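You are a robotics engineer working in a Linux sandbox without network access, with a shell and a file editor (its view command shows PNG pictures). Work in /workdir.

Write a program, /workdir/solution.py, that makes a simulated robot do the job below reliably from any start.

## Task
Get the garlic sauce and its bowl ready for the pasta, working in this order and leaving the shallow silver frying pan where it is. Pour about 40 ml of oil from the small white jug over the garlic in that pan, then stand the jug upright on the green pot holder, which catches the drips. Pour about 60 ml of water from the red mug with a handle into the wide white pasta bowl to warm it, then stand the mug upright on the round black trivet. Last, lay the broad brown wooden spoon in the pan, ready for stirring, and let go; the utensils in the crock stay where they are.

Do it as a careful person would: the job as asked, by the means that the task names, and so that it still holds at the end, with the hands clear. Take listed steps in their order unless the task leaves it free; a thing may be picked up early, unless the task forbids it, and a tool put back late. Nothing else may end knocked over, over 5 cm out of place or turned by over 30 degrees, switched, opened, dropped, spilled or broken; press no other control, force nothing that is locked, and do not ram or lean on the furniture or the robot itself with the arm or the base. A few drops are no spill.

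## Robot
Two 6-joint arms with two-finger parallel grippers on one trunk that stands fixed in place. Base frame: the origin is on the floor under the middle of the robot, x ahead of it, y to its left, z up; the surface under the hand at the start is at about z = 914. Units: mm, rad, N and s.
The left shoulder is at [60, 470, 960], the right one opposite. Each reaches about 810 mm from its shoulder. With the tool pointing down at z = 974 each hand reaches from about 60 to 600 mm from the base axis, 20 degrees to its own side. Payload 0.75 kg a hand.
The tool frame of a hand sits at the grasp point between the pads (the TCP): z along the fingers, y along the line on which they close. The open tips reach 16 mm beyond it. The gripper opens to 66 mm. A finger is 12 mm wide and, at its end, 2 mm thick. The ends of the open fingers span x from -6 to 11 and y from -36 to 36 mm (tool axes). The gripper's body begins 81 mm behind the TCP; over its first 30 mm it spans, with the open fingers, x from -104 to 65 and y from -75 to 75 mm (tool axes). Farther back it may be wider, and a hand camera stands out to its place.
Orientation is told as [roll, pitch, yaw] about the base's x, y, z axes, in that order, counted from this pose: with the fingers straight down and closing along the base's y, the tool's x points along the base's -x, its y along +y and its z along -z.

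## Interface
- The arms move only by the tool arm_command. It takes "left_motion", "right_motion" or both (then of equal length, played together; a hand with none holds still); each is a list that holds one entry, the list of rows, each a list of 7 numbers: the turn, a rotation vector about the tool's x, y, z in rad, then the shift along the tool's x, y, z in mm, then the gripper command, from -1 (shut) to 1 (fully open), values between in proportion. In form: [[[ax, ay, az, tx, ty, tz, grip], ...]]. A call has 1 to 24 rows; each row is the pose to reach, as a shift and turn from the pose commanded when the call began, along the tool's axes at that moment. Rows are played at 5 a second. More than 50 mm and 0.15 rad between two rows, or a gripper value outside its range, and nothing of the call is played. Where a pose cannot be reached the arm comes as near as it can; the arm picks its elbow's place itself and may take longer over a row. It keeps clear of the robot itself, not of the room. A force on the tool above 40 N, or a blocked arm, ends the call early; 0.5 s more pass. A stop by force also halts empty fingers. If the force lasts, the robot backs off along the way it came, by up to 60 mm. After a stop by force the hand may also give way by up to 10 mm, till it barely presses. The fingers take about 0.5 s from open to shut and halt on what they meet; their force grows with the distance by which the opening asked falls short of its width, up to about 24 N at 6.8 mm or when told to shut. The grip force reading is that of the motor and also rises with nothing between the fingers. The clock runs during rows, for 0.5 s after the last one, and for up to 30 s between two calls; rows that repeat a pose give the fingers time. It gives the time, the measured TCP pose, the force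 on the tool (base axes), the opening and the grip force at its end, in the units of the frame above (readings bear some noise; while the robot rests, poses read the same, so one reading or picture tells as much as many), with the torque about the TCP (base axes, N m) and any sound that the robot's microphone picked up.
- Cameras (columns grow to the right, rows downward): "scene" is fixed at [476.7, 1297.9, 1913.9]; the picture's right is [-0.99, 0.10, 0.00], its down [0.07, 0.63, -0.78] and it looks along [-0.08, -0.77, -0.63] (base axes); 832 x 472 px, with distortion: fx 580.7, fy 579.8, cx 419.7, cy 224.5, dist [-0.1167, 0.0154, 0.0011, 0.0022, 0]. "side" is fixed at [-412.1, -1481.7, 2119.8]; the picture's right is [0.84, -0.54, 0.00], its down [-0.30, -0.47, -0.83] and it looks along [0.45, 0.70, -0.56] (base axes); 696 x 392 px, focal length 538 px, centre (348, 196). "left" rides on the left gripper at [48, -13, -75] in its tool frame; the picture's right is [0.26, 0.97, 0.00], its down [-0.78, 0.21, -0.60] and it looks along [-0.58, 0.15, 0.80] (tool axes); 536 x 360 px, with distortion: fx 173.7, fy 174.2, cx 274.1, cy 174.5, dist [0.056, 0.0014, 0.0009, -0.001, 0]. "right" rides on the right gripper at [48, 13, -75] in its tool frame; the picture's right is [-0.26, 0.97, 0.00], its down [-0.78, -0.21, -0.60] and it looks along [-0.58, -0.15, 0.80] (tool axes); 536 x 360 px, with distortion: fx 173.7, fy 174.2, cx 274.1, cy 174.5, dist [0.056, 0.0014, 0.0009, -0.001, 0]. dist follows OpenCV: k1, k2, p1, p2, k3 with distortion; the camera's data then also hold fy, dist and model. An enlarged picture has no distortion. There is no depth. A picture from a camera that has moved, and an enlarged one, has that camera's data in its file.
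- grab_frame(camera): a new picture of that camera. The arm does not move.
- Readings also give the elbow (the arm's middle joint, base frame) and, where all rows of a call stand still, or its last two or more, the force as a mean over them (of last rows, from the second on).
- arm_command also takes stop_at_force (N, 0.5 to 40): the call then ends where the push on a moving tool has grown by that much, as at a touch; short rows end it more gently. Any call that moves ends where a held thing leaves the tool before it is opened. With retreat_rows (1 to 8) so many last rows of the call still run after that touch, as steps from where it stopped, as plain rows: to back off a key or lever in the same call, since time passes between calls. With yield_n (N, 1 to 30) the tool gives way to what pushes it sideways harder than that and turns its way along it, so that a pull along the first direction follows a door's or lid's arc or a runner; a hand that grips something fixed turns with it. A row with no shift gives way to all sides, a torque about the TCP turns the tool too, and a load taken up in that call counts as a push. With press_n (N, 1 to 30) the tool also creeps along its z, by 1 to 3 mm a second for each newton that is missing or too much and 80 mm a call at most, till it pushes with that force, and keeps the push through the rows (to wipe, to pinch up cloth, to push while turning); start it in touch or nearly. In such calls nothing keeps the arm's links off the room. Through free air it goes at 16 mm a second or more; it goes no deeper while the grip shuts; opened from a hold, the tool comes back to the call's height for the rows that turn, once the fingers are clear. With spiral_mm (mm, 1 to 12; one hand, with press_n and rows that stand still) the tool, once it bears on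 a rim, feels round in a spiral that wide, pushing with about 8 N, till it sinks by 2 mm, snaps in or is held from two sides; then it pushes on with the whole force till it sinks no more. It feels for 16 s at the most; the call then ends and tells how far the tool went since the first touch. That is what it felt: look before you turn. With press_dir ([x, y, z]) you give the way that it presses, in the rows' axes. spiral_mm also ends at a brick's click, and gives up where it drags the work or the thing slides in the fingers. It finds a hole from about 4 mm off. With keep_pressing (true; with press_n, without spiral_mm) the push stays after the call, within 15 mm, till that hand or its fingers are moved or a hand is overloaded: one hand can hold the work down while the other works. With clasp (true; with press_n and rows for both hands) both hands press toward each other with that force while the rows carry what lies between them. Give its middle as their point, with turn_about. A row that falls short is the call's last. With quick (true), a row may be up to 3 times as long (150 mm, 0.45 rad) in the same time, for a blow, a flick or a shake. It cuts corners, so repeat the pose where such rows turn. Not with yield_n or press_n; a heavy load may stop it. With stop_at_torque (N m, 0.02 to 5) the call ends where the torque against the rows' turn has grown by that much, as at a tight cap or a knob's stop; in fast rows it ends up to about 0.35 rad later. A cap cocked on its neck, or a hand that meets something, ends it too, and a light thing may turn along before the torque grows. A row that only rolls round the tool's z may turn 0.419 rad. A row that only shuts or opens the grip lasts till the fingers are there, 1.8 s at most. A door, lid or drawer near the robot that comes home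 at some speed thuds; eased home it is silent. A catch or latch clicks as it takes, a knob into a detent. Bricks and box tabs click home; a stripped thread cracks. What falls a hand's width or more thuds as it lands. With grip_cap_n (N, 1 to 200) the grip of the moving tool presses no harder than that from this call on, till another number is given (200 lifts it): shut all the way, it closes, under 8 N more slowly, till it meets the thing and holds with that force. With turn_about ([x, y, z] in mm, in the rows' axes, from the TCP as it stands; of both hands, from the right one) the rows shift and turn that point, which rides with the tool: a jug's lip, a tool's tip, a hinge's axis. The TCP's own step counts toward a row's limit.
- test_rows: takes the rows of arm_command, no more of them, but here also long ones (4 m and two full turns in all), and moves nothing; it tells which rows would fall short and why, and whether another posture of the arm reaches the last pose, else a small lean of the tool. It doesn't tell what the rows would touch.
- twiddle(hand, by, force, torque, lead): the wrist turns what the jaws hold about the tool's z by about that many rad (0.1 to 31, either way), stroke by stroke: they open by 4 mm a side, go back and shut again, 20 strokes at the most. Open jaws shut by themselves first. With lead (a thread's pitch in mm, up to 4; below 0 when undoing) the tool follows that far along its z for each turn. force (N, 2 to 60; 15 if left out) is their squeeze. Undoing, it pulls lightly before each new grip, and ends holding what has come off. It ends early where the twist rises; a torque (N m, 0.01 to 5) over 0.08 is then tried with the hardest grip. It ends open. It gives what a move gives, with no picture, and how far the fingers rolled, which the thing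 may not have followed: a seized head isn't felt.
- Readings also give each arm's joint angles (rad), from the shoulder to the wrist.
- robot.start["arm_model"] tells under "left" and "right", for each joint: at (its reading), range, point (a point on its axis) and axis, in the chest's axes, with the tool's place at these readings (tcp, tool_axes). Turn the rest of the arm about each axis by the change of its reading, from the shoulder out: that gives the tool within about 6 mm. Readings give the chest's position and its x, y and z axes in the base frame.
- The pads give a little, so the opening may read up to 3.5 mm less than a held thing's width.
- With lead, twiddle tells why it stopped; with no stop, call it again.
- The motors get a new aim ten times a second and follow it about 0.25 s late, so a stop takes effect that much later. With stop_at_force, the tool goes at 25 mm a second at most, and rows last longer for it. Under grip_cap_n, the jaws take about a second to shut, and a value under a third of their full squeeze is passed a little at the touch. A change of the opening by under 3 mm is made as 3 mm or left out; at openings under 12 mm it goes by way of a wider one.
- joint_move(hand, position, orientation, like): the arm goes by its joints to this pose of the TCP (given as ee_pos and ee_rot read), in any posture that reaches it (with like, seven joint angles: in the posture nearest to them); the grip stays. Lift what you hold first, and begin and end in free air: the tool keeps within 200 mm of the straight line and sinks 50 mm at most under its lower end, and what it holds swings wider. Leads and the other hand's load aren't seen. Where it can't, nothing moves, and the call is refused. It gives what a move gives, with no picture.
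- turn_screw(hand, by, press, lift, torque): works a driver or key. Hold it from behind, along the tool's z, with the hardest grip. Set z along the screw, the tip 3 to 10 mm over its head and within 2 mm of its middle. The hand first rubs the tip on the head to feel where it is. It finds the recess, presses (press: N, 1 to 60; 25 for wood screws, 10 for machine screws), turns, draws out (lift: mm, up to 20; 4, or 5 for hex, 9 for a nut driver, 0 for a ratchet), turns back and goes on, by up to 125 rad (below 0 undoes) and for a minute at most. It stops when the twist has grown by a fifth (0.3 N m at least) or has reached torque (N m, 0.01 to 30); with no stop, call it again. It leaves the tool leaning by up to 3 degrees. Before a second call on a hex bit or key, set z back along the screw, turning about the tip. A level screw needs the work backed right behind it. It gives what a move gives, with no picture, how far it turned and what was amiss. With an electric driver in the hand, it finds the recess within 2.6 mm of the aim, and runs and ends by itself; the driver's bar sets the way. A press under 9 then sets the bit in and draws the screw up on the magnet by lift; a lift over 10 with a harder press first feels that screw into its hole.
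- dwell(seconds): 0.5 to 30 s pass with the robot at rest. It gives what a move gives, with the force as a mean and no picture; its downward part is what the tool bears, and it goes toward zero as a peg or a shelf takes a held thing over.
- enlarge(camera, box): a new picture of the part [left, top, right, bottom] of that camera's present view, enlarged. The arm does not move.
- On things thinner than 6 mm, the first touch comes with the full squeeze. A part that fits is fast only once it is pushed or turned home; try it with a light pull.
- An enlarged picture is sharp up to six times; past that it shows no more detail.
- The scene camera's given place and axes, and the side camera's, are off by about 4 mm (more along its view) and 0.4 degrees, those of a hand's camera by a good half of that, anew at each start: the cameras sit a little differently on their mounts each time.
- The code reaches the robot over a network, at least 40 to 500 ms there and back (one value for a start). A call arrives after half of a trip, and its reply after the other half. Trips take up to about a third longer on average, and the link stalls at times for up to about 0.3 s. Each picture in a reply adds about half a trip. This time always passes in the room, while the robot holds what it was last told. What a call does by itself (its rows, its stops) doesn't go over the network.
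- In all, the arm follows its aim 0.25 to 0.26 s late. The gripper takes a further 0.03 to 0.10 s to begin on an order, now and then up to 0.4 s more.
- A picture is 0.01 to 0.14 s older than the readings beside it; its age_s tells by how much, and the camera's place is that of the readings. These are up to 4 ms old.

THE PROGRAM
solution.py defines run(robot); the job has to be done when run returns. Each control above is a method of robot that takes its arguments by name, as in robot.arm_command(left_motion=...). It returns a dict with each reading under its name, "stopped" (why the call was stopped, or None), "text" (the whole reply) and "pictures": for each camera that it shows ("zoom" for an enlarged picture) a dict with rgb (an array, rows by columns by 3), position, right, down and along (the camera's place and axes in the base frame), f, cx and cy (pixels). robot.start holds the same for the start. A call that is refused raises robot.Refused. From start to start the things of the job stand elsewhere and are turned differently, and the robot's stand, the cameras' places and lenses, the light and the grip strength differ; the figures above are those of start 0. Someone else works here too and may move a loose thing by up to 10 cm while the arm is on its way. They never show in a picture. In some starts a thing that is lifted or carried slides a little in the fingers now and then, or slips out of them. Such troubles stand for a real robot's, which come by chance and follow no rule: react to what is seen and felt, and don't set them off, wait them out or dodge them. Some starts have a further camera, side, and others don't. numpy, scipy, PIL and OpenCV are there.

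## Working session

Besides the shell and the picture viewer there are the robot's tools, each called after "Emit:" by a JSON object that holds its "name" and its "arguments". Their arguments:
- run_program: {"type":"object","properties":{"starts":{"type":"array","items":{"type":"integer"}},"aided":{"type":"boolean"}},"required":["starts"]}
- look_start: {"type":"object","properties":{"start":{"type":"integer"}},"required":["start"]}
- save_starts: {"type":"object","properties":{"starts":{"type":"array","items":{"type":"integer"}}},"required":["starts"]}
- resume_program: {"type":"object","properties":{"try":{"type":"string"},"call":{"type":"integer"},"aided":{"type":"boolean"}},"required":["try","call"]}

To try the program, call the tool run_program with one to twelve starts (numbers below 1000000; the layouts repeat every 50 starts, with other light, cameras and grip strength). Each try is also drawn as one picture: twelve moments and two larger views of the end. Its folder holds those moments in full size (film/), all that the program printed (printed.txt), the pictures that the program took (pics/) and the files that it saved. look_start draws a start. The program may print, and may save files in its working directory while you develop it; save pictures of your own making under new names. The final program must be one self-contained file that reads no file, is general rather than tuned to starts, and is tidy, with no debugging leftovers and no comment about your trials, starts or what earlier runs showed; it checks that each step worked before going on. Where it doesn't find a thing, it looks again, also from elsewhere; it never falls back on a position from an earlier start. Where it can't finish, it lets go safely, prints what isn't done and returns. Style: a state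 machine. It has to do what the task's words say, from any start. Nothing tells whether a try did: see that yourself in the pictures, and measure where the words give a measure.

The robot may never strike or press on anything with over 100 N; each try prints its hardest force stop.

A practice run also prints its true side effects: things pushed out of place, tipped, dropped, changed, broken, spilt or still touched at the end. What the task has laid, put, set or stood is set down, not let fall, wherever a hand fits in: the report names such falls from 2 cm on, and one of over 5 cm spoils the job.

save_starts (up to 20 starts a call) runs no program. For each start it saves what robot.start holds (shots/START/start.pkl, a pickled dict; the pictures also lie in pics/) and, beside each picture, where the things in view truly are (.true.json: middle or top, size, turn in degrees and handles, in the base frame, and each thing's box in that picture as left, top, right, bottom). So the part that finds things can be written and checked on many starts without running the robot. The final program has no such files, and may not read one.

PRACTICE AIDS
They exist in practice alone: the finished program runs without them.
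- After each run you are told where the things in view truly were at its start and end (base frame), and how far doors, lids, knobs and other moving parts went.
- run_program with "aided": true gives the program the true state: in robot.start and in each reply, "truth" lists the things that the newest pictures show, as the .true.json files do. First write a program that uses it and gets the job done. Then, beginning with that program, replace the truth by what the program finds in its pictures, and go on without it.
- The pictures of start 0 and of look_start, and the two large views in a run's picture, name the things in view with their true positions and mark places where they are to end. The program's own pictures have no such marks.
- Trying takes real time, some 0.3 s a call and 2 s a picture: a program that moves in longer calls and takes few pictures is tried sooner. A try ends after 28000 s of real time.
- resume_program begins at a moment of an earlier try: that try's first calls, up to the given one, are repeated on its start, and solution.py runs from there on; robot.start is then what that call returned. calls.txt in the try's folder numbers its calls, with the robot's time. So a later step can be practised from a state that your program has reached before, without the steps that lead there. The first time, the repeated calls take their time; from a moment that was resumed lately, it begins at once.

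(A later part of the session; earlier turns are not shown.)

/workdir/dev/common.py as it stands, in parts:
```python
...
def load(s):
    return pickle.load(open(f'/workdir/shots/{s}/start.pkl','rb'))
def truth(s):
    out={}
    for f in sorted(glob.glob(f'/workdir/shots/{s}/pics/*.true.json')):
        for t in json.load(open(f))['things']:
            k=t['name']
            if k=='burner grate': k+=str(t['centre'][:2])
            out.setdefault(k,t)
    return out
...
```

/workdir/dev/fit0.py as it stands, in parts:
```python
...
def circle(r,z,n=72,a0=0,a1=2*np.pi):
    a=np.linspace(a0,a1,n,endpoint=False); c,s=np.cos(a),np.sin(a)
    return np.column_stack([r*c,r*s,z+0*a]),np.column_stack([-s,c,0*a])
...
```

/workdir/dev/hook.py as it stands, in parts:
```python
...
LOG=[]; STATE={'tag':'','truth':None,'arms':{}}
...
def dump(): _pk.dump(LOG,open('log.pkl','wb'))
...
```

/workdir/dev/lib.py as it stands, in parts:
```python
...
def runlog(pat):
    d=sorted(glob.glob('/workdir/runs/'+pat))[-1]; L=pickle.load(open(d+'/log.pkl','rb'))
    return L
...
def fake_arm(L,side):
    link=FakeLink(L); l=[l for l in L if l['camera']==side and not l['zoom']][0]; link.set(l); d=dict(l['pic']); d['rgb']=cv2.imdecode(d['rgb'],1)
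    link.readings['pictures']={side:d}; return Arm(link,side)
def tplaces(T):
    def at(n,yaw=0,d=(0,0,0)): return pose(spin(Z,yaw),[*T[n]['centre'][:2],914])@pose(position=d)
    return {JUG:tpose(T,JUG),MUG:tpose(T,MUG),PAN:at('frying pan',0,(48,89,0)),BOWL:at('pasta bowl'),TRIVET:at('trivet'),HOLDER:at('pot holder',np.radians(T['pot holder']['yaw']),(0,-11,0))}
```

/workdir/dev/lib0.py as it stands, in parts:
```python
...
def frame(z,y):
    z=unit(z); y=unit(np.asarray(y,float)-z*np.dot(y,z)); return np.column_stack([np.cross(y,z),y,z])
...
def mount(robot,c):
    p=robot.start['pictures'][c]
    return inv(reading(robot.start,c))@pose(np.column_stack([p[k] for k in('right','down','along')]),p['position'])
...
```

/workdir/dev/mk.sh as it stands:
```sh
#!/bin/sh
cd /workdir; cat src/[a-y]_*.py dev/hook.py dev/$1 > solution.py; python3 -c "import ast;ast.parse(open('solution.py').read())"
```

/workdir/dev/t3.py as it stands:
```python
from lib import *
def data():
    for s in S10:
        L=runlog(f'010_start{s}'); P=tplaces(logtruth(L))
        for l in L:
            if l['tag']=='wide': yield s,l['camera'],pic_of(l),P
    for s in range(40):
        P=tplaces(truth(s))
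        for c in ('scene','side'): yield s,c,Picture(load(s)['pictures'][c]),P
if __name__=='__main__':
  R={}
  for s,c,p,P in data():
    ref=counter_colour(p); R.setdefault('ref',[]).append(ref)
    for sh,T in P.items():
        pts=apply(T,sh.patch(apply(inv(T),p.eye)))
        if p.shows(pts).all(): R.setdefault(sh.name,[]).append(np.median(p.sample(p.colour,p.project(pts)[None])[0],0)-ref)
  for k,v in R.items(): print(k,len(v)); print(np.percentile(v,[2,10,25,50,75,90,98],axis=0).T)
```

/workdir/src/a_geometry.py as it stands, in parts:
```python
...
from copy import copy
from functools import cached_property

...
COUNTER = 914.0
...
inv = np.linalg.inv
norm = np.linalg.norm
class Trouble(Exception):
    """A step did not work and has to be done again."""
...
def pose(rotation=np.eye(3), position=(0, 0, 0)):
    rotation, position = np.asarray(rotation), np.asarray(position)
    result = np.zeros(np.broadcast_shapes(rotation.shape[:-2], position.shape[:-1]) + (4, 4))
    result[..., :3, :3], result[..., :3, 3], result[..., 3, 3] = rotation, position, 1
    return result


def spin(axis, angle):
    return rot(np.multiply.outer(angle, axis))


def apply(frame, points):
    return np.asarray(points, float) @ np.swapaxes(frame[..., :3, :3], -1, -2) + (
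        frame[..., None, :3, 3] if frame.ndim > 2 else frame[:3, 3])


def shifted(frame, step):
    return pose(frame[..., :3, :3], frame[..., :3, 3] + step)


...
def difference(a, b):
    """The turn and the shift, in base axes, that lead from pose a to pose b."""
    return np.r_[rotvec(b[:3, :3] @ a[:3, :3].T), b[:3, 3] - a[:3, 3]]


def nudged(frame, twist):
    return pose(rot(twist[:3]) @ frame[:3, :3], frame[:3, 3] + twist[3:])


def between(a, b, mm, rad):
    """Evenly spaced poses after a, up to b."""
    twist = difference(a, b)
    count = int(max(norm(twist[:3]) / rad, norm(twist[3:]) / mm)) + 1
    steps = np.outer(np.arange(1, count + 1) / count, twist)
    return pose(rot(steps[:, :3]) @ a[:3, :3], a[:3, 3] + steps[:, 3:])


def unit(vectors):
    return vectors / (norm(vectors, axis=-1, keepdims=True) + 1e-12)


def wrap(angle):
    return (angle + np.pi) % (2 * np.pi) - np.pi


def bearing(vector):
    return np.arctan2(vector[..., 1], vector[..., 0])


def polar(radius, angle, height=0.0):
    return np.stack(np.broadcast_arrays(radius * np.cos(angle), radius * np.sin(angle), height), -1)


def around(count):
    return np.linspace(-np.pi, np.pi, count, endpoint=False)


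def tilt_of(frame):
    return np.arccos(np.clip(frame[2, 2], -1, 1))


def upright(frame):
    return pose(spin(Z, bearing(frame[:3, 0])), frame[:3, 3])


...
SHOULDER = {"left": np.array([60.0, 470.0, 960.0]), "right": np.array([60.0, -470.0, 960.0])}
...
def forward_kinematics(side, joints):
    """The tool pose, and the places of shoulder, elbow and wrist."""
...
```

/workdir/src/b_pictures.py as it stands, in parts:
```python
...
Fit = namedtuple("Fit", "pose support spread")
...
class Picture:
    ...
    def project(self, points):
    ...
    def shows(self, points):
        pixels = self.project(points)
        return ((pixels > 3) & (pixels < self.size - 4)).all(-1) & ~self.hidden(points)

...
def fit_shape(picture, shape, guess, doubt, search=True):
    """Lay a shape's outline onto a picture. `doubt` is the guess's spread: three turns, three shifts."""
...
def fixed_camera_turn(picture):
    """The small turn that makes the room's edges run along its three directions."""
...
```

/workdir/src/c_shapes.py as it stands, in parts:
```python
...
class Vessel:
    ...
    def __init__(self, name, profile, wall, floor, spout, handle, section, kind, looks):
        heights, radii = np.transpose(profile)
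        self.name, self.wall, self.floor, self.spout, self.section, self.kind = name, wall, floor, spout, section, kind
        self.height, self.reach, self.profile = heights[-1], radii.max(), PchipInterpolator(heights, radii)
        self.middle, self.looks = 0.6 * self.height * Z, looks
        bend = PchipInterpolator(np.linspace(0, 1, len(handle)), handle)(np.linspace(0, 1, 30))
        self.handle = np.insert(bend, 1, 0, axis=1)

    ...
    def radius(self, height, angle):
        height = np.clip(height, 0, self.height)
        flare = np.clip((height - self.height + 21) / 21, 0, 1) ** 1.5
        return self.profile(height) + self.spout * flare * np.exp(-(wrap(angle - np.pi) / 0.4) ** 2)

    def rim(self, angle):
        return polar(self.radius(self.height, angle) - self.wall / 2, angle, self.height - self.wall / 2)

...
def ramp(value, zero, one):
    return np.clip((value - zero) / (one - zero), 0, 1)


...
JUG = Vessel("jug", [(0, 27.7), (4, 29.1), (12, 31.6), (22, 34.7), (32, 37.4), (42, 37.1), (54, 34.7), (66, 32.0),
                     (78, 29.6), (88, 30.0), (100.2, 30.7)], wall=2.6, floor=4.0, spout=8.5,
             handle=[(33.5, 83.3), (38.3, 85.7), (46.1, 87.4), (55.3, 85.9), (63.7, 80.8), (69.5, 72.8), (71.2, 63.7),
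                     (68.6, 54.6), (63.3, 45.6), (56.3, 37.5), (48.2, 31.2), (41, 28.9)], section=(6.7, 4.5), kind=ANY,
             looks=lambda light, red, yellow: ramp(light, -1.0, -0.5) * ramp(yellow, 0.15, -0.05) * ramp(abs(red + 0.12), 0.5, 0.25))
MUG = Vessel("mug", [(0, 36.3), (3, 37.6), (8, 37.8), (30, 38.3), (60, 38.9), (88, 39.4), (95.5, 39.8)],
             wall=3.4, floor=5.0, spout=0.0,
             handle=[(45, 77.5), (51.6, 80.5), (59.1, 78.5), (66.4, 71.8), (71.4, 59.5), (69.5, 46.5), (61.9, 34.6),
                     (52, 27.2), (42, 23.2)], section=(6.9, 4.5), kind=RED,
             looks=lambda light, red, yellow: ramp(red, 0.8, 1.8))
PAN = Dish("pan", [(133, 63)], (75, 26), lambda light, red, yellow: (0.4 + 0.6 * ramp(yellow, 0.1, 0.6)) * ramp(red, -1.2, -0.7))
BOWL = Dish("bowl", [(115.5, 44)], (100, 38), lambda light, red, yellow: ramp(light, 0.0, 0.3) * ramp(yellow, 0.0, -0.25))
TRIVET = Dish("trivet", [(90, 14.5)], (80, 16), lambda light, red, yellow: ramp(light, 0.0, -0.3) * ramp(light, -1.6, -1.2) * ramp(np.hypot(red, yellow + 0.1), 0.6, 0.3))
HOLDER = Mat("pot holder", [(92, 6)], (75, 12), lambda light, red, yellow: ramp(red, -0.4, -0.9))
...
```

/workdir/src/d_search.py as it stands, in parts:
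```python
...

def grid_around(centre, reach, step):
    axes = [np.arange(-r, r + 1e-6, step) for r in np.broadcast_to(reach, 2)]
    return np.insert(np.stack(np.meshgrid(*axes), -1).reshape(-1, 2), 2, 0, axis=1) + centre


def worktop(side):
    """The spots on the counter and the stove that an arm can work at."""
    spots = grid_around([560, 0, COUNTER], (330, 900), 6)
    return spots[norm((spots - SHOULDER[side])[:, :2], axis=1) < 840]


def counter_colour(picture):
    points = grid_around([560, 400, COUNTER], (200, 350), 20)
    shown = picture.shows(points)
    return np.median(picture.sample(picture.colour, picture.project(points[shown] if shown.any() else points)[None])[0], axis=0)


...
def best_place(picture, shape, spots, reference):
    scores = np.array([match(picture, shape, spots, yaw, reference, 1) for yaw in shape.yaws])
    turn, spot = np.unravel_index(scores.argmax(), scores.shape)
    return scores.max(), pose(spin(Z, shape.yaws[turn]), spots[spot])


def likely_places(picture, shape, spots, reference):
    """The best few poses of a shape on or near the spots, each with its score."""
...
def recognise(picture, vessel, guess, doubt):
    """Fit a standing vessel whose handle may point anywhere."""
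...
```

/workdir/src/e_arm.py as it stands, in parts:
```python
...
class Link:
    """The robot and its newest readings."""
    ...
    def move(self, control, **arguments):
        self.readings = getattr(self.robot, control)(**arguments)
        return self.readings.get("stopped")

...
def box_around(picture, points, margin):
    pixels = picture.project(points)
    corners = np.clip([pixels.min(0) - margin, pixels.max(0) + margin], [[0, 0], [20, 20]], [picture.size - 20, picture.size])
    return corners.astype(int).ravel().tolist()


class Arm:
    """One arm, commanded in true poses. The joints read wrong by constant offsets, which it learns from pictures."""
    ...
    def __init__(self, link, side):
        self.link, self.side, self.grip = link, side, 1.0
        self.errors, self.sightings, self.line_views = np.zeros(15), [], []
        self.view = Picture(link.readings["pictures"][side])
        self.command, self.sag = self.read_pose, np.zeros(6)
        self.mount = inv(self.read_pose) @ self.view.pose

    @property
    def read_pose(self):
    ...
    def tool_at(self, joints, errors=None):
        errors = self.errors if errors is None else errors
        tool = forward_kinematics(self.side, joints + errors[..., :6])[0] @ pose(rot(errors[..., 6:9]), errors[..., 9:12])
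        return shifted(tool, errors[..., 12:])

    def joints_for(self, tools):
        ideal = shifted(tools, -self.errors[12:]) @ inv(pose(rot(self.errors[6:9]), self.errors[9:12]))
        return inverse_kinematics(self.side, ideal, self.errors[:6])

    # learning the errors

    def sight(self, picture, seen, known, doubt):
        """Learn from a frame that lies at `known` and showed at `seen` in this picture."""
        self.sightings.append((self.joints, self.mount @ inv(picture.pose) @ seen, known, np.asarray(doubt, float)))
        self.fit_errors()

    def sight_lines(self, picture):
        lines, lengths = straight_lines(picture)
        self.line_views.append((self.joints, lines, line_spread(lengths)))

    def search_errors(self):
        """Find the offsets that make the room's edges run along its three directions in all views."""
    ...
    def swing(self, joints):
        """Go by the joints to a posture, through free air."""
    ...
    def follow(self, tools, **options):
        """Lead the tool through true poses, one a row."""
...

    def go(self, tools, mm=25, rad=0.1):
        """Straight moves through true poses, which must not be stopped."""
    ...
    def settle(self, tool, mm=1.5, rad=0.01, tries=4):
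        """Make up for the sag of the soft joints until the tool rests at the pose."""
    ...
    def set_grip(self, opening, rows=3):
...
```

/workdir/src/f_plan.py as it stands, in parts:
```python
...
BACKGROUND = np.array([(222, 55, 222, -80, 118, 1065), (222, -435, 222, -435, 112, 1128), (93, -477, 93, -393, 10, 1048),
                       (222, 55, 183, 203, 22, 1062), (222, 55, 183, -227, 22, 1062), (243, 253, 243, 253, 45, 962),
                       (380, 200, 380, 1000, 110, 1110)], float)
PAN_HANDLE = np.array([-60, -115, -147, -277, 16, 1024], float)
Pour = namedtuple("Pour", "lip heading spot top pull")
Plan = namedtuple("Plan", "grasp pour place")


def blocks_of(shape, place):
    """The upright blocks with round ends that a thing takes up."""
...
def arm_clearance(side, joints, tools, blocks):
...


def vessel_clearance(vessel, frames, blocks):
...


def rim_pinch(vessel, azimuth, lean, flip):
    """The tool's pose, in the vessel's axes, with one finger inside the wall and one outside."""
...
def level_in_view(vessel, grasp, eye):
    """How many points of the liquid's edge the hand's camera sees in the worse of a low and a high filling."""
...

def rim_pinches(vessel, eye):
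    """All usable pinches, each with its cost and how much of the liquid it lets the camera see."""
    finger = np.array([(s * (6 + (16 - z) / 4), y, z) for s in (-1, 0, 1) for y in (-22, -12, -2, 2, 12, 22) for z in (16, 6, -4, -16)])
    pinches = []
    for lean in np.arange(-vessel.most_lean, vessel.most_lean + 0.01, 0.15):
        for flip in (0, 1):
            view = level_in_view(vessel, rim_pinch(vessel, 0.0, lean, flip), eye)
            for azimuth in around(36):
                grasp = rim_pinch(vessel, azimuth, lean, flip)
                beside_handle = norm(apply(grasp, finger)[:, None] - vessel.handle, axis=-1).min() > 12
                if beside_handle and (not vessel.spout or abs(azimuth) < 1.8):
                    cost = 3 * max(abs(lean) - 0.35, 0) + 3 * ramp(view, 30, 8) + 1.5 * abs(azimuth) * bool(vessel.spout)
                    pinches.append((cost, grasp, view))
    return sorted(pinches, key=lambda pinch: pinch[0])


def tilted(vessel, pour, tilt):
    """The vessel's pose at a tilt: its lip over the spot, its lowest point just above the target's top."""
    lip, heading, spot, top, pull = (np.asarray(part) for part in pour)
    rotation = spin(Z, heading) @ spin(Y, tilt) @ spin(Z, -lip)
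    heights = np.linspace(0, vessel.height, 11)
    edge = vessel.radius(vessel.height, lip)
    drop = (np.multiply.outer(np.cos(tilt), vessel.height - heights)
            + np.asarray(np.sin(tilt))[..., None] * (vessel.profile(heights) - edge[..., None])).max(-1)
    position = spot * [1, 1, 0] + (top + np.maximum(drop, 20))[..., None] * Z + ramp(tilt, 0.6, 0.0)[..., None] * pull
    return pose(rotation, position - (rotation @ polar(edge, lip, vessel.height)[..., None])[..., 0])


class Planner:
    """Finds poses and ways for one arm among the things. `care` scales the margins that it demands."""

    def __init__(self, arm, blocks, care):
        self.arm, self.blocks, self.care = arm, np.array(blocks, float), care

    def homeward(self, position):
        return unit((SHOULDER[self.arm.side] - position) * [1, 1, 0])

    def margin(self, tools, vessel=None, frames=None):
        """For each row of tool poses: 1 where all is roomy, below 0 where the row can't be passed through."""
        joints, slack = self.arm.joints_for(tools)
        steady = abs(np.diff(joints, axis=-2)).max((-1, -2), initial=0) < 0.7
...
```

```bash
cd /workdir; python3 - <<'E'
s=open('src/f_plan.py').read()
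head=s[:s.index('def rim_pinches')]
head=head.replace('''Pour = namedtuple("Pour", "lip heading spot top pull")
Plan = namedtuple("Plan", "grasp pour place")
''','''Pinches = namedtuple("Pinches", "grasps costs views")
Pour = namedtuple("Pour", "lip heading spot rise pull first")
Leg = namedtuple("Leg", "planner grasp pour place")
''')
tail='''def rim_pinches(vessel, eye):
    """All usable pinches, each with its cost and how much of the liquid it lets the camera see."""
    finger = np.array([(s * (6 + (16 - z) / 4), y, z) for s in (-1, 0, 1) for y in (-22, -12, -2, 2, 12, 22) for z in (16, 6, -4, -16)])
    pinches = []
    for lean in np.arange(-vessel.most_lean, vessel.most_lean + 0.01, 0.15):
        for flip in (0, 1):
            view = level_in_view(vessel, rim_pinch(vessel, 0.0, lean, flip), eye)
            for azimuth in around(24):
                grasp = rim_pinch(vessel, azimuth, lean, flip)
                beside_handle = norm(apply(grasp, finger)[:, None] - vessel.handle, axis=-1).min() > 12
                if beside_handle and (not vessel.spout or abs(azimuth) < 1.9):
                    pinches.append((grasp, 3 * max(abs(lean) - 0.3, 0) + 0.6 * abs(azimuth) * bool(vessel.spout), view))
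    return Pinches(*map(np.array, zip(*pinches)))


def hover(tools, height=45):
    """The poses from which the fingers slide along their length to these."""
    return shifted(tools, -tools[..., :3, 2] * height / np.maximum(-tools[..., 2:3, 2], 0.6))


def tilted(vessel, pour, tilt):
    """The vessel's pose at a tilt: from the first tilt on, its lip is over the spot and all of it above the spot."""
    lip, heading, spot, rise, pull, first = (np.asarray(part) for part in pour)
    rotation = spin(Z, heading) @ spin(Y, tilt) @ spin(Z, -lip)
    heights = np.linspace(0, vessel.height, 11)
    edge = vessel.radius(vessel.height, lip)
    drop = (np.multiply.outer(np.cos(tilt), vessel.height - heights)
            + np.asarray(np.sin(tilt))[..., None] * (vessel.profile(heights) - edge[..., None])).max(-1)
    position = spot + np.maximum(drop, rise)[..., None] * Z + ramp(tilt, first, 0.0)[..., None] * pull
    return pose(rotation, position - (rotation @ polar(edge, lip, vessel.height)[..., None])[..., 0])


class Planner:
    """Finds poses and ways for one arm among the things. `care` scales the margins that it demands."""

    def __init__(self, arm, blocks, care=1.0):
        self.arm, self.blocks, self.care = arm, np.array(blocks, float), care

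    def homeward(self, position):
        return unit((SHOULDER[self.arm.side] - position) * [1, 1, 0])

    def margin(self, tools, vessel=None, frames=None, stride=0.7):
        """For each row of tool poses: 1 where all is roomy, below 0 where the row can't be passed through."""
        joints, slack = self.arm.joints_for(tools)
        steady = abs(np.diff(joints, axis=-2)).max((-1, -2), initial=0) < stride
        margin = np.array(np.where(steady, np.minimum((slack.min(-1) - 0.08 * self.care) / 0.3, 1), -1))
        open_rows = margin > 0
        if open_rows.any():
            free = arm_clearance(self.arm.side, joints[open_rows], tools[open_rows], self.blocks)
            if vessel:
                free = np.minimum(free, vessel_clearance(vessel, frames[open_rows], self.blocks) + 4)
            margin[open_rows] = np.minimum(margin[open_rows], (free.min(-1) - 8 - 6 * self.care) / 15)
        return margin

    def holds(self, grasps, frames):
        """What it costs to take or leave the vessel with each grasp at each of the poses where it may stand."""
        costs = []
        for grasp in grasps:
            tools = frames @ grasp
            margin = self.margin(np.stack([hover(tools), tools], 1))
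            costs.append(np.where(margin > 0, 1.5 * (1 - margin), np.inf))
        return np.array(costs)

    def pours(self, vessel, grasp, target, place, tilts):
        """Ways to pour into the target with this grasp over this range of tilts, with their costs, the best first."""
        pinch = bearing(grasp[:3, 3])
        lips = [np.pi] if vessel.spout else [lip for lip in pinch + np.pi + np.linspace(-0.8, 0.8, 5) if abs(wrap(lip)) > 0.9]
        home = self.homeward(place[:3, 3])
        lip, heading, aside, rise = (a.reshape(-1, 1) for a in np.meshgrid(lips, around(30), target.aim, [20, 50, 80]))
        spot = apply(place, (target.height + 20) * Z) + aside[..., None] * home - polar(10, heading)
        options = Pour(lip, heading, spot, rise, 0 * spot, tilts[0] + 0 * lip)
        cost = (aside / 40 + rise / 50 + 1.5 * abs(wrap(lip - pinch - np.pi)) * (not vessel.spout))[:, 0]
        frames = tilted(vessel, options, np.array(tilts))
        margin = self.margin(frames @ grasp, vessel, frames, stride=2.5)
        best = np.repeat([k for k in np.argsort(cost - 1.5 * margin) if margin[k] > 0][:30], 4)
        if not len(best):
            return []
        pull = np.resize([0, 70, 140, 210], len(best))
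        options = Pour(*(part[best] for part in options))._replace(pull=pull[:, None, None] * home)
        frames = tilted(vessel, options, np.linspace(0, tilts[1], 13))
        margin = self.margin(frames @ grasp, vessel, frames, stride=0.45)
        cost = cost[best] + pull / 300 + 1.5 * (1 - margin)
        return [(cost[k], Pour(*(part[k, 0] for part in options))) for k in np.argsort(cost) if margin[k] > 0]

    def route(self, vessel, grasp, start, end):
        """Poses that carry the vessel upright from start to end, over or round the things between."""
        def raised(frame, height, pull):
            rise = max(height - frame[2, 3], 0)
            return shifted(frame, rise * Z + pull * self.homeward(frame[:3, 3]) * ramp(rise, 0, 40))

        turn = difference(start, end)[2]
        for height in COUNTER + np.array([130, 90, 50]):
            for leave, arrive, bow in ((0, 0, 0), (50, 0, 0), (0, 50, 0), (60, 60, 0), (130, 0, 0), (0, 130, 0), (130, 130, 0),
                                       (40, 40, 90), (40, 40, -90)):
                first, last = raised(start, height, leave), raised(end, height, arrive)
                span = (last - first)[:3, 3]
                for angle in (turn, turn - 2 * np.pi * np.sign(turn)):
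                    middle = nudged(first, np.r_[angle / 2 * Z, span / 2 + bow * unit(np.cross(Z, span))])
                    corners = [start, first, middle, last, end]
                    frames = np.concatenate([between(a, b, 14, 0.07) for a, b in zip(corners, corners[1:])])
                    lifted = frames.copy()
                    lifted[:, 2, 3] = np.maximum(frames[:, 2, 3], COUNTER + 40)
                    if self.margin((frames @ grasp)[None], vessel, lifted[None], stride=0.35)[0] > 0:
                        return frames
        return None

    def linked(self, vessel, grasp, start, pours, frames, costs):
        """The cheapest of the pours and of the places to stand that routes join up: the cost and the leg."""
        for pour_cost, pour in pours[:9:3]:
            middle = start if pour is None else tilted(vessel, pour, 0.0)
            if pour is None or self.route(vessel, grasp, start, middle) is not None:
                turns = abs(wrap(bearing(frames[:, :3, 0]) - bearing(middle[:3, 0])))
                for k in np.argsort(costs + 0.15 * turns)[:4]:
                    if costs[k] < np.inf and self.route(vessel, grasp, middle, frames[k]) is not None:
                        return pour_cost + costs[k], Leg(self, grasp, pour, frames[k])
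        return np.inf, None


def standing(vessel, spots, blocks):
    """The poses in which the vessel has room on the spots (x, y, z, cost), and their costs."""
    spots = np.repeat(np.reshape(spots, (-1, 4)), 24, 0)
    frames = pose(spin(Z, np.resize(around(24), len(spots))), spots[:, :3])
    room = vessel_clearance(vessel, shifted(frames, 30 * Z), blocks) > 14 if len(spots) else []
    return frames[room], spots[room, 3]


def next_leg(planners, vessel, start, goals, rests, pouring):
    """The first leg of the cheapest way to take the vessel, pour from it if that is still to do, and stand it on a goal.

    A leg is all that one grasp does. Between legs the vessel stands on one of the rests.
    """
    (goals, goal_costs), (rests, rest_costs) = (standing(vessel, spots, planners[0].blocks) for spots in (goals, rests))
    frames = np.concatenate([goals, rests])
    sets = [planner.arm.pinches(vessel) for planner in planners]
    owners = [planner for planner, pinches in zip(planners, sets) for _ in pinches.costs]
    grasps, costs, views = (np.concatenate(parts) for parts in zip(*sets))
    holds = np.vstack([planner.holds(pinches.grasps, np.concatenate([start[None], frames])) for planner, pinches in zip(planners, sets)])
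    takes, holds = holds[:, 0] + costs, holds[:, 1:]
    pause = np.r_[goal_costs + 5, rest_costs + 5]
    ends = np.r_[goal_costs, rest_costs + np.inf]
    ends = np.minimum(ends, pause + (holds + (costs + (holds + ends).min(1, initial=np.inf))[:, None]).min(0))
    finishes = (holds + ends).min(1, initial=np.inf)
    arrivals = (takes[:, None] + holds).min(0) + pause
    detours = (holds + arrivals).min(1, initial=np.inf) + costs if pouring else np.inf + costs
    sight = np.where(views >= 8, 3 * ramp(views, 30, 8), np.inf) if pouring else 0 * costs
    bounds = np.minimum(takes, detours) + sight + finishes
    least, best = np.inf, None
    for g in np.argsort(bounds):
        if bounds[g] + 2 * bool(pouring) >= least:
            break
        pours = owners[g].pours(vessel, grasps[g], *pouring) if pouring else [(0, None)]
        if not pours or bounds[g] + pours[0][0] >= least:
            continue
        if takes[g] <= detours[g]:
            cost, leg = owners[g].linked(vessel, grasps[g], start, pours, frames, takes[g] + sight[g] + holds[g] + ends)
        else:
            carrier = (takes[:, None] + holds + pause + holds[g]).min(1).argmin()
            cost, leg = owners[carrier].linked(vessel, grasps[carrier], start, [(pours[0][0], None)], frames, takes[carrier]
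                                               + holds[carrier] + pause + holds[g] + costs[g] + sight[g] + finishes[g])
        if cost < least:
            least, best = cost, leg
    return least, best


'''
open('src/f_plan.py','w').write(head+tail)
s=open('src/e_arm.py').read()
s=s.replace('''        self.mount = inv(self.read_pose) @ self.view.pose
''','''        self.mount = inv(self.read_pose) @ self.view.pose
        self.pinches = cache(lambda vessel: rim_pinches(vessel, self.mount[:3, 3]))
''')
open('src/e_arm.py','w').write(s)
s=open('src/a_geometry.py').read()
s=s.replace('import cached_property','import cache, cached_property')
open('src/a_geometry.py','w').write(s)
E
cd dev; cat > t6.py <<'E'
from lib import *
L=runlog('010_start52'); arms=[fake_arm(L,s) for s in ('left','right')]
for a in arms: a.errors[:]=0
for s in [int(x) for x in sys.argv[1:]]:
    P=tplaces(truth(s)); x,y=P[PAN][:2,3]
    rests=[[x+dx,y+dy,914,0] for dx in (-135,-80,-20,40) for dy in (200,260)]
    for v,tg,goal in ((JUG,PAN,HOLDER),(MUG,BOWL,TRIVET)):
        B=[b for sh,T in P.items() if sh is not v for b in blocks_of(sh,T)]+list(BACKGROUND+[x,y,x,y,0,0]); pls=[Planner(a,B,1) for a in arms]
        c=P[goal][:3,3]; spots=np.array([[*(c+d*pls[0].homeward(c)+goal.top*Z),d/15] for d in (0,18,35)]); pouring=(tg,P[tg],(0.7,1.35))
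        for leg in range(4):
            t=time.time()
            cost,p=next_leg(pls[:1],v,P[v],spots,[],pouring)
            if cost>9: cost,p=next_leg(pls,v,P[v],spots,rests,pouring)
            if p is None: print(s,v.name,'none %.1fs'%(time.time()-t)); P[v]=pose(position=c); break
            G=p.grasp; txt='%2d %s %5s cost %.1f az %4.0f lean %.2f view %2d'%(s,v.name,p.planner.arm.side,cost,np.degrees(bearing(G[:3,3])),np.arccos(-G[2,2]),level_in_view(v,G,p.planner.arm.mount[:3,3]))
            if p.pour: txt+=' lip %4.0f head %4.0f aside %2.0f rise %.0f pull %3.0f'%(np.degrees(wrap(p.pour.lip-bearing(G[:3,3]))),np.degrees(p.pour.heading),norm((p.pour.spot+polar(10,p.pour.heading)-P[tg][:3,3])[:2]),p.pour.rise,norm(p.pour.pull)); pouring=None
            off=norm((p.place[:3,3]-c)[:2]); print(txt,'off %.0f  %.1fs'%(off,time.time()-t),flush=True); P[v]=p.place
            if off<40 and not pouring: break
E
export OMP_NUM_THREADS=1; (timeout 500 python3 t6.py 0 1 3 2 39 > o0.txt 2>&1 &  timeout 500 python3 t6.py 9 12 25 24 30 > o1.txt 2>&1; wait); cat o0.txt o1.txt
```

```text
 0 jug  left cost 6.6 az   87 lean 0.30 view 27 lip   93 head  144 aside 48 rise 50 pull 210 off 0  1.0s
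 0 mug  left cost 1.3 az   42 lean 0.30 view 40 lip -180 head  -60 aside  0 rise 20 pull   0 off 0  1.3s
 1 jug  left cost 5.0 az   57 lean 0.30 view 28 lip  123 head -168 aside 68 rise 20 pull  70 off 0  1.2s
 1 mug  left cost 1.3 az  -49 lean 0.15 view 39 lip -180 head  -72 aside  0 rise 20 pull   0 off 0  1.2s
 3 jug  left cost 6.1 az   70 lean 0.15 view 23 lip  110 head  156 aside 68 rise 20 pull 210 off 0  0.9s
 3 mug  left cost 1.3 az -108 lean 0.30 view 40 lip -180 head  -60 aside  0 rise 20 pull   0 off 0  0.9s
 2 jug  left cost 20.6 az   32 lean 0.45 view  0 off 240  1.3s
2 jug none 1.4s
 2 mug  left cost 14.3 az   54 lean 0.90 view  0 off 319  1.8s
 2 mug  left cost 9.5 az -162 lean 0.75 view 19 lip -134 head  132 aside  0 rise 80 pull   0 off 35  3.7s
39 jug  left cost 5.8 az   72 lean 0.30 view 28 lip  108 head  156 aside 68 rise 50 pull 210 off 0  0.7s
39 mug  left cost 2.3 az  -73 lean 0.60 view 38 lip -180 head   72 aside  0 rise 20 pull   0 off 0  1.0s
 9 jug  left cost 4.1 az   72 lean 0.30 view 28 lip  108 head  108 aside  0 rise 50 pull 210 off 0  1.5s
 9 mug  left cost 1.9 az -146 lean 0.15 view 33 lip -157 head -144 aside  0 rise 20 pull   0 off 0  1.7s
12 jug  left cost 6.3 az  -55 lean 0.15 view 18 lip -125 head   96 aside 68 rise 20 pull 210 off 0  0.8s
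12 mug  left cost 1.8 az   92 lean 0.45 view 50 lip -180 head   96 aside  0 rise 20 pull   0 off 0  0.7s
25 jug right cost 10.0 az  -57 lean 0.30 view 26 lip -123 head  120 aside  0 rise 50 pull   0 off 240  2.2s
25 jug  left cost 0.3 az  -33 lean 0.30 view 24 off 0  0.6s
25 mug  left cost 2.0 az   88 lean 0.45 view 29 lip -180 head  -48 aside  0 rise 20 pull   0 off 0  0.9s
24 jug right cost 8.6 az   33 lean 0.30 view 20 lip  147 head  120 aside  0 rise 20 pull   0 off 182  1.6s
24 jug  left cost 0.6 az  -57 lean 0.30 view  0 off 0  0.5s
24 mug  left cost 9.7 az   87 lean 0.75 view  0 off 319  3.7s
24 mug  left cost 4.0 az  118 lean 0.60 view 22 lip -180 head  -72 aside  0 rise 20 pull   0 off 0  2.6s
30 jug  left cost 15.5 az   33 lean 0.30 view  0 off 182  1.5s
30 jug right cost 12.2 az   92 lean 0.60 view 15 lip   88 head  -48 aside 48 rise 20 pull   0 off 182  1.8s
30 jug  left cost 0.3 az   33 lean 0.30 view  0 off 0  0.4s
30 mug  left cost 11.3 az  159 lean 0.90 view  0 off 355  2.1s
30 mug  left cost 5.1 az  -43 lean 0.60 view 38 lip -180 head   72 aside  0 rise 20 pull   0 off 35  1.5s
```

```bash
cd /workdir; cat dev/t4.py dev/t4b.py; python3 - <<'E'
import pickle
d=pickle.load(open('/workdir/shots/0/start.pkl','rb')); print(d.keys()); print(d['pictures'].keys(), d['pictures']['side'].keys())
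E
cat runs/007_start1/calls.txt | head -30; ls runs/007_start1 runs/007_start1/pics
```

```text
from t3 import *
R=[]
for k,(s,c,p,P) in enumerate(data()):
    if k%2!=int(sys.argv[1]): continue
    p.pose=nudged(p.pose,np.r_[fixed_camera_turn(p),0,0,0]); ref=counter_colour(p)
    for sh,T in [i for i in P.items() if len(sys.argv)<3 or i[0].name in sys.argv[2:]]:
        t=time.time(); F=likely_places(p,sh,worktop("right" if sh is PAN else "left"),ref); d=[norm(f[1][:3,3]-T[:3,3]) for f in F]
        good=[f[0] for f,e in zip(F,d) if e<35]; bad=[(f[0],f[1][:2,3]-P[PAN][:2,3]+[477,-103]) for f,e in zip(F,d) if e>=35]
        R.append((s,c,sh.name,max(good+[0]),bad[0] if bad else (0,0),d[0] if d else -1,time.time()-t,np.degrees(wrap(bearing(F[0][1][:3,0])-bearing(T[:3,0]))) if F else 0))
pickle.dump(R,open(f'o{sys.argv[1]}.pkl','wb'))
from lib import *
R=pickle.load(open('o0.pkl','rb'))+pickle.load(open('o1.pkl','rb'))
for n in ('jug','mug','pan','bowl','trivet','pot holder'):
    if n not in [r[2] for r in R]: continue
    A=[r for r in R if r[2]==n]; g=np.array([r[3] for r in A]); b=np.array([r[4][0] for r in A])
    print(n,'good',np.percentile(g,[0,5,10,25,50,100]),'bad',np.percentile(b,[50,90,100]),'err',np.percentile([r[5] for r in A if r[3]>r[4][0]],[50,90,100]),'t %.1f'%np.mean([r[6] for r in A]),'yaw bad',sum(abs(r[7])>25 for r in A))
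    print('    ',[(r[0],r[1],round(float(r[3]),2),round(float(r[4][0]),2),np.round(r[4][1]).astype(int).tolist()) for r in A if r[3]<r[4][0]*1.15][:9])
dict_keys(['stopped', 'text', 't', 'left_ee_pos', 'left_ee_rot', 'left_contact_force', 'left_torque', 'left_finger_gap', 'left_grip_force', 'left_joint angles', 'left_elbow', 'right_ee_pos', 'right_ee_rot', 'right_contact_force', 'right_torque', 'right_finger_gap', 'right_grip_force', 'right_joint angles', 'right_elbow', 'chest position', 'chest axes', 'pictures', 'arm_model'])
dict_keys(['scene', 'right', 'left', 'side']) dict_keys(['position', 'right', 'down', 'along', 'f', 'cx', 'cy', 'age_s', 'rgb'])
1 1.1 s dwell
2 2.1 s dwell
3 3.1 s arm_command
4 6.3 s joint_move
5 7.2 s arm_command
6 8.8 s arm_command
7 9.8 s arm_command
8 10.8 s arm_command
9 11.8 s dwell
10 13.6 s arm_command
11 14.7 s dwell
12 14.7 s grab_frame
13 16.1 s arm_command
14 17.2 s dwell
15 18.8 s arm_command
16 19.8 s dwell
17 19.9 s grab_frame
18 23.9 s arm_command
19 25.0 s dwell
20 25.0 s grab_frame
21 28.0 s arm_command
22 29.1 s dwell
23 29.2 s grab_frame
24 31.8 s arm_command
25 32.8 s dwell
26 35.7 s arm_command
27 37.0 s arm_command
28 38.1 s dwell
29 38.9 s arm_command
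30 41.4 s joint_move
runs/007_start1:
calls.txt
film
film.png
log.pkl
pics
printed.txt
solution.py

runs/007_start1/pics:
000_left.json
000_left.png
000_right.json
000_right.png
000_scene.json
000_scene.png
000_side.json
000_side.png
014_left.json
014_left.png
020_left.json
020_left.png
024_left.json
024_left.png
028_left.json
028_left.png
046_left.json
046_left.png
052_left.json
052_left.png
056_left.json
056_left.png
060_left.json
060_left.png
078_left.json
078_left.png
084_left.json
084_left.png
088_left.json
088_left.png
093_left.json
093_left.png
096_left.json
096_left.png
114_left.json
114_left.png
120_left.json
120_left.png
124_left.json
124_left.png
128_left.json
128_left.png
132_left.json
132_left.png
```

```bash
cd /workdir; cat > src/g_kitchen.py <<'E'
# ---------------------------------------------------------------- the kitchen

class Kitchen:
    """Where the things are, and the fixed cameras that find them."""

    def __init__(self, link, arms):
        self.link, self.arms = link, arms
        self.cameras = [name for name in ("scene", "side") if name in link.robot.start["pictures"]]
        self.places, self.turns, self.background = {}, {}, np.zeros((0, 6))

    def blocks(self, *left_out):
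        return np.array([block for shape, place in self.places.items() if shape not in left_out
                         for block in blocks_of(shape, place)] + list(self.background))

    def picture(self, camera, box=None):
        """A picture from a fixed camera, set straight, with the arms and their loads masked out."""
        picture = self.link.picture(camera, box)
        mask = np.zeros(picture.size[::-1], np.uint8)
        for *centre, radius in np.vstack([arm.balls() for arm in self.arms.values()]):
            size = (radius + 10) * picture.focal[0] / norm(centre - picture.eye)
            cv2.circle(mask, picture.project(np.array(centre)).astype(int).tolist(), int(size), 1, -1)

        def hidden(points):
            index = np.clip(picture.project(points).astype(int), 0, picture.size - 1)
            return mask[index[..., 1], index[..., 0]] > 0

        picture.hidden = hidden
        if camera not in self.turns:
            self.turns[camera] = fixed_camera_turn(picture)
        picture.pose = nudged(picture.pose, np.r_[self.turns[camera], 0, 0, 0])
        return picture

    def views(self):
        return {camera: self.picture(camera) for camera in self.cameras}

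    def candidates(self, shape, views, spots):
        """Places where the shape may stand, the likeliest first: the score of each view, and the pose."""
        references = [counter_colour(picture) for picture in views.values()]
        seeds = [item for picture, reference in zip(views.values(), references)
                 for item in likely_places(picture, shape.plain, spots, reference)]
        found = []
        for _, seed in sorted(seeds, key=lambda item: -item[0])[:8]:
            if all(norm((seed - place)[:3, 3]) > 35 for _, place in found):
                scores, places = map(np.array, zip(*(best_place(picture, shape.plain, grid_around(seed[:3, 3], 25, 2.5), reference)
                                                     for picture, reference in zip(views.values(), references))))
                position = np.average(places[:, :3, 3], 0, scores ** 2 + 1e-9)
                found.append((scores, pose(places[scores.argmax(), :3, :3], position)))
        return sorted(found, key=lambda item: -item[0].sum())

    def examine(self, vessel, views, guess):
        """Look closely whether the vessel stands near the guess; the best fit."""
        fits = [recognise(self.picture(camera, box_around(view, apply(guess, vessel.hull), 4)), vessel, guess, STANDING * [1, 1, 1, 12, 12, 1])
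                for camera, view in views.items() if view.shows(apply(guess, vessel.middle))]
        return max(fits, key=lambda fit: fit.support, default=Fit(guess, 0.0, None))

    def find(self, shape, views, spots):
        """Note where the shape stands, if it shows on or near one of the spots."""
        for scores, place in self.candidates(shape, views, spots)[:5]:
            if isinstance(shape, Vessel):
                fit = self.examine(shape, views, place)
                note("examine", shape.name, scores, place[:3, 3], fit.support, fit.pose[:3, 3])
                if fit.support < 0.3:
                    continue
                place = pose(upright(fit.pose)[:3, :3], np.r_[fit.pose[:2, 3], place[2, 3]])
            elif scores.max() < 0.1:
                break
            note("found", shape.name, scores, place[:3, 3], np.degrees(bearing(place[:3, 0])))
            self.places[shape] = place
            return True
        return False


E
cat > src/h_cook.py <<'E'
# ---------------------------------------------------------------- the job

PARK = np.array([-1.5, -0.6, 1.7, 0, 1.7, 0])
VIEWS = np.array([[0.1, -0.45, 1.55, 0, 1.4, 0], [0.75, -0.3, 1.35, 0.6, 1.75, 1.3], [0.65, -0.3, 1.35, -0.6, 1.75, -1.5],
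                  [0.5, -0.45, 1.6, 0.1, 1.1, 2.9], [0.9, -0.25, 1.45, -0.3, 1.0, -2.6]])


class Cook:
    def __init__(self, robot):
        self.link = Link(robot)
        self.arms = {side: Arm(self.link, side) for side in SHOULDER}
        self.kitchen = Kitchen(self.link, self.arms)
        self.places = self.kitchen.places

    def calibrate(self, arm):
        for joints in VIEWS:
            arm.swing(joints)
            arm.sight_lines(arm.picture())
        arm.search_errors()
        arm.swing(PARK)

    def survey(self):
        views = self.kitchen.views()
        for shape in (PAN, BOWL, TRIVET, HOLDER, MUG, JUG):
            if not self.kitchen.find(shape, views, worktop("right" if shape is PAN else "left")):
                raise Trouble(f"the {shape.name} was not found")
        x, y = self.places[PAN][:2, 3]
        self.kitchen.background = BACKGROUND + [x, y, x, y, 0, 0]

    def travel(self, arm, joints):
        """Swing an empty hand to a posture, by way of high ones if the direct way is not free."""
        def high(posture):
            return np.r_[posture[0], -0.45, 1.45, posture[3], min(posture[4], 1.7), posture[5]]

        start, blocks = arm.joints, self.kitchen.blocks()
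        for way in ([joints], [high(joints), joints], [high(start), joints], [high(start), high(joints), joints]):
            postures = np.concatenate([np.linspace(a, b, 30) for a, b in zip([start] + way, way)])
            free = arm_clearance(arm.side, postures, arm.tool_at(postures), blocks)
            if (free > np.minimum(35, np.where(np.arange(len(free)) < len(free) / 2, free[0], free[-1]) - 3)).all():
                break
        for posture in way:
            arm.swing(posture)

    def look_at(self, arm, vessel, doubt):
        """Measure a standing vessel with the hand's camera."""
        place, tool = self.places[vessel], arm.tool
        picture = arm.picture(apply(place, vessel.hull))
        fit = fit_shape(picture, vessel, place, doubt * np.array([0.003, 0.003, 0.015, 1, 1, 0.7]))
        note("look", vessel.name, "support %.2f" % fit.support, "shift", difference(place, fit.pose) * [57, 57, 57, 1, 1, 1], "spread", fit.spread * [57, 57, 57, 1, 1, 1], picture=picture, shape=vessel, frame=fit.pose)
        if fit.support < 0.2:
            raise Trouble(f"the {vessel.name} is not where it was")
        arm.sight(picture, fit.pose, pose(upright(fit.pose)[:3, :3], np.r_[fit.pose[:2, 3], place[2, 3]]), [0.02, 0.02, 1, 50, 50, 3])
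        self.places[vessel] = upright(arm.tool @ inv(tool) @ fit.pose)
        self.places[vessel][2, 3] = place[2, 3]
        return arm.tool @ inv(tool) @ fit.pose

    def approach(self, leg, vessel):
        arm, tool = leg.planner.arm, self.places[vessel] @ leg.grasp
        heights = [h for h in (120, 95, 70) if leg.planner.margin(np.array([[hover(tool, h), hover(tool)]]))[0] > 0] + [45]
        self.travel(arm, arm.joints_for(hover(tool, heights[0] + 8))[0])
        self.look_at(arm, vessel, 12)

    def take(self, leg, vessel):
        arm, seen = leg.planner.arm, self.places[vessel]
        arm.set_grip(32)
        for height in (45, 0):
            for _ in range(4):
                arm.go(hover(seen @ leg.grasp, height), mm=15)
                arm.settle(hover(seen @ leg.grasp, height))
                seen = self.look_at(arm, vessel, 4)
                miss = difference(arm.tool, hover(seen @ leg.grasp, height))
                note("miss", miss * [57, 57, 57, 1, 1, 1], "sag", arm.sag * 57)
                if norm(miss[3:]) < 2.5 + height / 30 and norm(miss[:3]) < 0.035:
                    break
        arm.set_grip(0, 5)
        note("gap", arm.gap)
        if not 2.5 < arm.gap < 9:
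            raise Trouble(f"the fingers missed the {vessel.name}")
        arm.load = vessel, inv(arm.tool) @ seen

    def feel(self, arm):
        """Measure how the held vessel lies in the fingers; the grasp and the picture."""
        vessel, in_tool = arm.load
        picture = arm.picture(apply(arm.tool @ in_tool, vessel.rim(around(12))))
        fit = fit_shape(picture, vessel, arm.tool @ in_tool, [0.04, 0.04, 0.04, 3, 3, 3])
        note("in hand", "support %.2f" % fit.support, difference(in_tool, inv(arm.tool) @ fit.pose) * [57, 57, 57, 1, 1, 1], "spread", fit.spread * [57, 57, 57, 1, 1, 1], "tilt %.1f gap %.1f" % (np.degrees(tilt_of(fit.pose)), arm.gap), picture=picture, shape=vessel, frame=fit.pose)
        arm.load = vessel, inv(arm.tool) @ fit.pose
        return inv(arm.load[1]), picture

    def carry(self, planner, end):
        arm = planner.arm
        vessel, in_tool = arm.load
        frames = planner.route(vessel, inv(in_tool), upright(arm.tool @ in_tool), end)
        if frames is None:
            raise Trouble(f"no way was found for the {vessel.name}")
        if arm.follow(frames @ inv(in_tool)):
            raise Trouble("stopped")

    def set_down(self, leg):
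        arm = leg.planner.arm
        self.carry(leg.planner, shifted(leg.place, 25 * Z))
        vessel, grasp = arm.load[0], self.feel(arm)[0]
        arm.settle(shifted(leg.place, 20 * Z) @ grasp)
        for depth in np.arange(-12, 25, 3):
            before = arm.tool
            arm.follow([shifted(leg.place, -depth * Z) @ grasp] * 2)
            note("lower", depth, (arm.tool @ inv(grasp) - leg.place)[:3, 3], self.link.readings[arm.side + "_contact_force"])
            if (arm.tool @ inv(grasp))[2, 3] - leg.place[2, 3] + depth > 9:
                break
        self.feel(arm)
        self.places[vessel] = upright(arm.tool @ arm.load[1])
        self.places[vessel][2, 3] = leg.place[2, 3]
        arm.load = None
        arm.set_grip(32, 5)
        arm.go(hover(arm.tool, 60), mm=12)
        self.look_at(arm, vessel, 5)


E
python3 - <<'E'
s=open('/workdir/src/e_arm.py').read()
s=s.replace('''        self.link, self.side, self.grip = link, side, 1.0
''','''        self.link, self.side, self.grip, self.load = link, side, 1.0, None
''')
s=s.replace('''    # learning the errors
''','''    def balls(self):
        """Balls (x, y, z, radius) that cover the arm and what it holds."""
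        shoulder, elbow, wrist = forward_kinematics(self.side, self.joints)[1]
        links = np.vstack([np.linspace([*shoulder, 80], [*elbow, 60], 8), np.linspace([*elbow, 50], [*wrist, 40], 8)])
        hand = HAND_BALLS if self.load is None else np.vstack([HAND_BALLS, [*apply(self.load[1], self.load[0].middle), 55]])
        return np.vstack([links, np.column_stack([apply(self.tool, hand[:, :3]), hand[:, 3]])])

    # learning the errors
''')
open('/workdir/src/e_arm.py','w').write(s)
s=open('/workdir/src/c_shapes.py').read()
s=s.replace('''        self.middle, self.looks = 0.6 * self.height * Z, looks
''','''        self.middle, self.looks = 0.6 * self.height * Z, looks
        self.hull = np.vstack([polar(radius, around(8), height) for radius, height in ((45, 0), (80, 60), (50, self.height))])
''')
open('/workdir/src/c_shapes.py','w').write(s)
s=open('/workdir/src/d_search.py').read()
s=s.replace('''def grid_around''','''STANDING = np.array([0.005, 0.005, 0.001, 1, 1, 3])


def grid_around''',1)
open('/workdir/src/d_search.py','w').write(s)
s=open('/workdir/dev/hook.py').read()
s+='''
NOTES=[]
def note(*a,picture=None,shape=None,frame=None,**kw):
    print('  ',*[np.round(x,3) if isinstance(x,float) else x for x in a],'' if picture is None else '#%d'%picture.index)
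    if picture is not None: LOG[picture.index].update(pose=picture.pose.copy(),shape=getattr(shape,'name',None),frame=frame,note=a[0],**kw)
'''
open('/workdir/dev/hook.py','w').write(s)
E
cat > dev/e6.py <<'E'
def run(robot):
    try: run2(robot)
    except Exception:
        import traceback; traceback.print_exc(file=__import__('sys').stdout)
    dump()
def run2(robot):
    c=Cook(robot); c.arms['right'].swing(PARK); a=c.arms['left']; c.calibrate(a); print('errors',a.errors*np.r_[[57]*9,[1]*6])
    c.survey(); P=c.places
    for v,tg,goal in ((JUG,PAN,HOLDER),(MUG,BOWL,TRIVET)):
        STATE['tag']=v.name
        pl=Planner(a,c.kitchen.blocks(v)); g=P[goal][:3,3]; spots=np.array([[*(g+d*pl.homeward(g)+goal.top*Z),d/15] for d in (0,18,35)])
        cost,leg=next_leg([pl],v,P[v],spots,[],(tg,P[tg],(0.7,1.35))); print(v.name,cost,leg.pour,'az',np.degrees(bearing(leg.grasp[:3,3])),'lean',np.arccos(-leg.grasp[2,2]))
        c.approach(leg,v); c.take(leg,v)
        a.go(shifted(a.tool,20*Z),mm=8); c.feel(a)
        c.carry(pl,tilted(v,leg.pour,0.)); G,p=c.feel(a); a.settle(tilted(v,leg.pour,0.)@G); G,p=c.feel(a); LOG[-1]['gauge']=0
        for deg in (50,55,60,65,70,75):
            t=np.radians(deg); tl=np.r_[np.arange(0.07,t-.2,.07),np.linspace(t-.2,t,10)]
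            print('stop',a.follow(tilted(v,leg.pour,tl)@G)); c.link.move('dwell',seconds=3); G2,p=c.feel(a); tt=np.degrees(tilt_of(a.tool@a.load[1])); print('TILT',deg,tt,(a.tool@inv(G)-tilted(v,leg.pour,t))[:3,3])
            if deg==65: c.kitchen.picture('scene',box_around(c.kitchen.picture('scene'),apply(a.tool@a.load[1],v.hull),30))
            a.follow(tilted(v,leg.pour,np.linspace(t,0,16))@G); a.settle(tilted(v,leg.pour,0.)@G); c.link.move('dwell',seconds=1); G,p=c.feel(a); LOG[-1]['gauge']=tt
        c.set_down(leg)
    c.travel(a,PARK)
E
dev/mk.sh e6.py
```

```text
(no output)
```

Emit:
{"name": "run_program", "arguments": {"starts": [1], "aided": true}}

```text
start 1: the program ran to its end; ended at 19 s after 12 calls; force stops 0; side effects: none; picture: runs/011_start1/film.png
truly, at the start (base frame, mm): milk jug middle [332.0, 148.0, 964.0], turned -6.0 degrees; frying pan middle [379.0, -192.0, 978.0], turned -118.0 degrees; pot holder middle [360.0, 330.0, 920.0], turned -90.0 degrees; mug middle [479.0, 153.0, 961.0], turned 156.0 degrees; pasta bowl middle [360.0, 678.0, 936.0], turned -31.0 degrees; trivet middle [560.0, 330.0, 923.0], turned -90.0 degrees; wooden spoon middle [538.0, -494.0, 943.0], turned -90.0 degrees; burner grate middle [422.0, -538.0, 922.0], turned -90.0 degrees; front right burner knob middle [253.0, -519.0, 838.0], turned to 0.0 degrees (shut 0.0, open 165.0); back right burner knob middle [253.0, -619.0, 838.0], turned to 0.0 degrees (shut 0.0, open 165.0); oven knob middle [253.0, -317.0, 838.0], turned to 0.0 degrees (shut 0.0, open 265.0); stock pot lid middle [649.0, -538.0, 1094.0], turned 0.0 degrees; stock pot middle [649.0, -538.0, 1003.0], turned 0.0 degrees; back left burner knob middle [253.0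, -15.0, 838.0], turned to 0.0 degrees (shut 0.0, open 165.0); burner grate middle [646.0, -538.0, 922.0], turned 90.0 degrees; spoon rest middle [661.0, -348.0, 930.0], turned -1.0 degrees
truly, at the end (base frame, mm): milk jug middle [332.0, 148.0, 964.0], turned -6.0 degrees; frying pan middle [379.0, -192.0, 978.0], turned -118.0 degrees; pot holder middle [360.0, 330.0, 920.0], turned -90.0 degrees; mug middle [479.0, 153.0, 961.0], turned 156.0 degrees; pasta bowl middle [360.0, 678.0, 936.0], turned -31.0 degrees; trivet middle [560.0, 330.0, 923.0], turned -90.0 degrees; wooden spoon middle [538.0, -494.0, 943.0], turned -90.0 degrees; burner grate middle [422.0, -100.0, 922.0], turned -90.0 degrees; burner grate middle [422.0, -538.0, 922.0], turned -90.0 degrees
truly, parts that move: front right burner knob turns from 0 (shut) to 165 (open) degrees: 0 at the start, 0 to 0 on the way, 0 at the end; back right burner knob turns from 0 (shut) to 165 (open) degrees: 0 at the start, 0 to 0 on the way, 0 at the end; oven knob turns from 0 (shut) to 265 (open) degrees: 0 at the start, 0 to 0 on the way, 0 at the end; back left burner knob turns from 0 (shut) to 165 (open) degrees: 0 at the start, 0 to 0 on the way, 0 at the end
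Traceback (most recent call last):
  File "solution.py", line 1240, in run
    try: run2(robot)
         ~~~~^^^^^^^
  File "solution.py", line 1245, in run2
    c=Cook(robot); c.arms['right'].swing(PARK); a=c.arms['left']; c.calibrate(a); print('errors',a.errors*np.r_[[57]*9,[1]*6])
                                                                  ~~~~~~~~~~~^^^
  File "solution.py", line 1113, in calibrate
    arm.swing(PARK)
    ~~~~~~~~~^^^^^^
  File "solution.py", line 735, in swing
    raise Trouble(f"the {self.side} arm did not get through: {stopped}")
<run_path>.Trouble: the left arm did not get through: it found no way there; nothing moved
```

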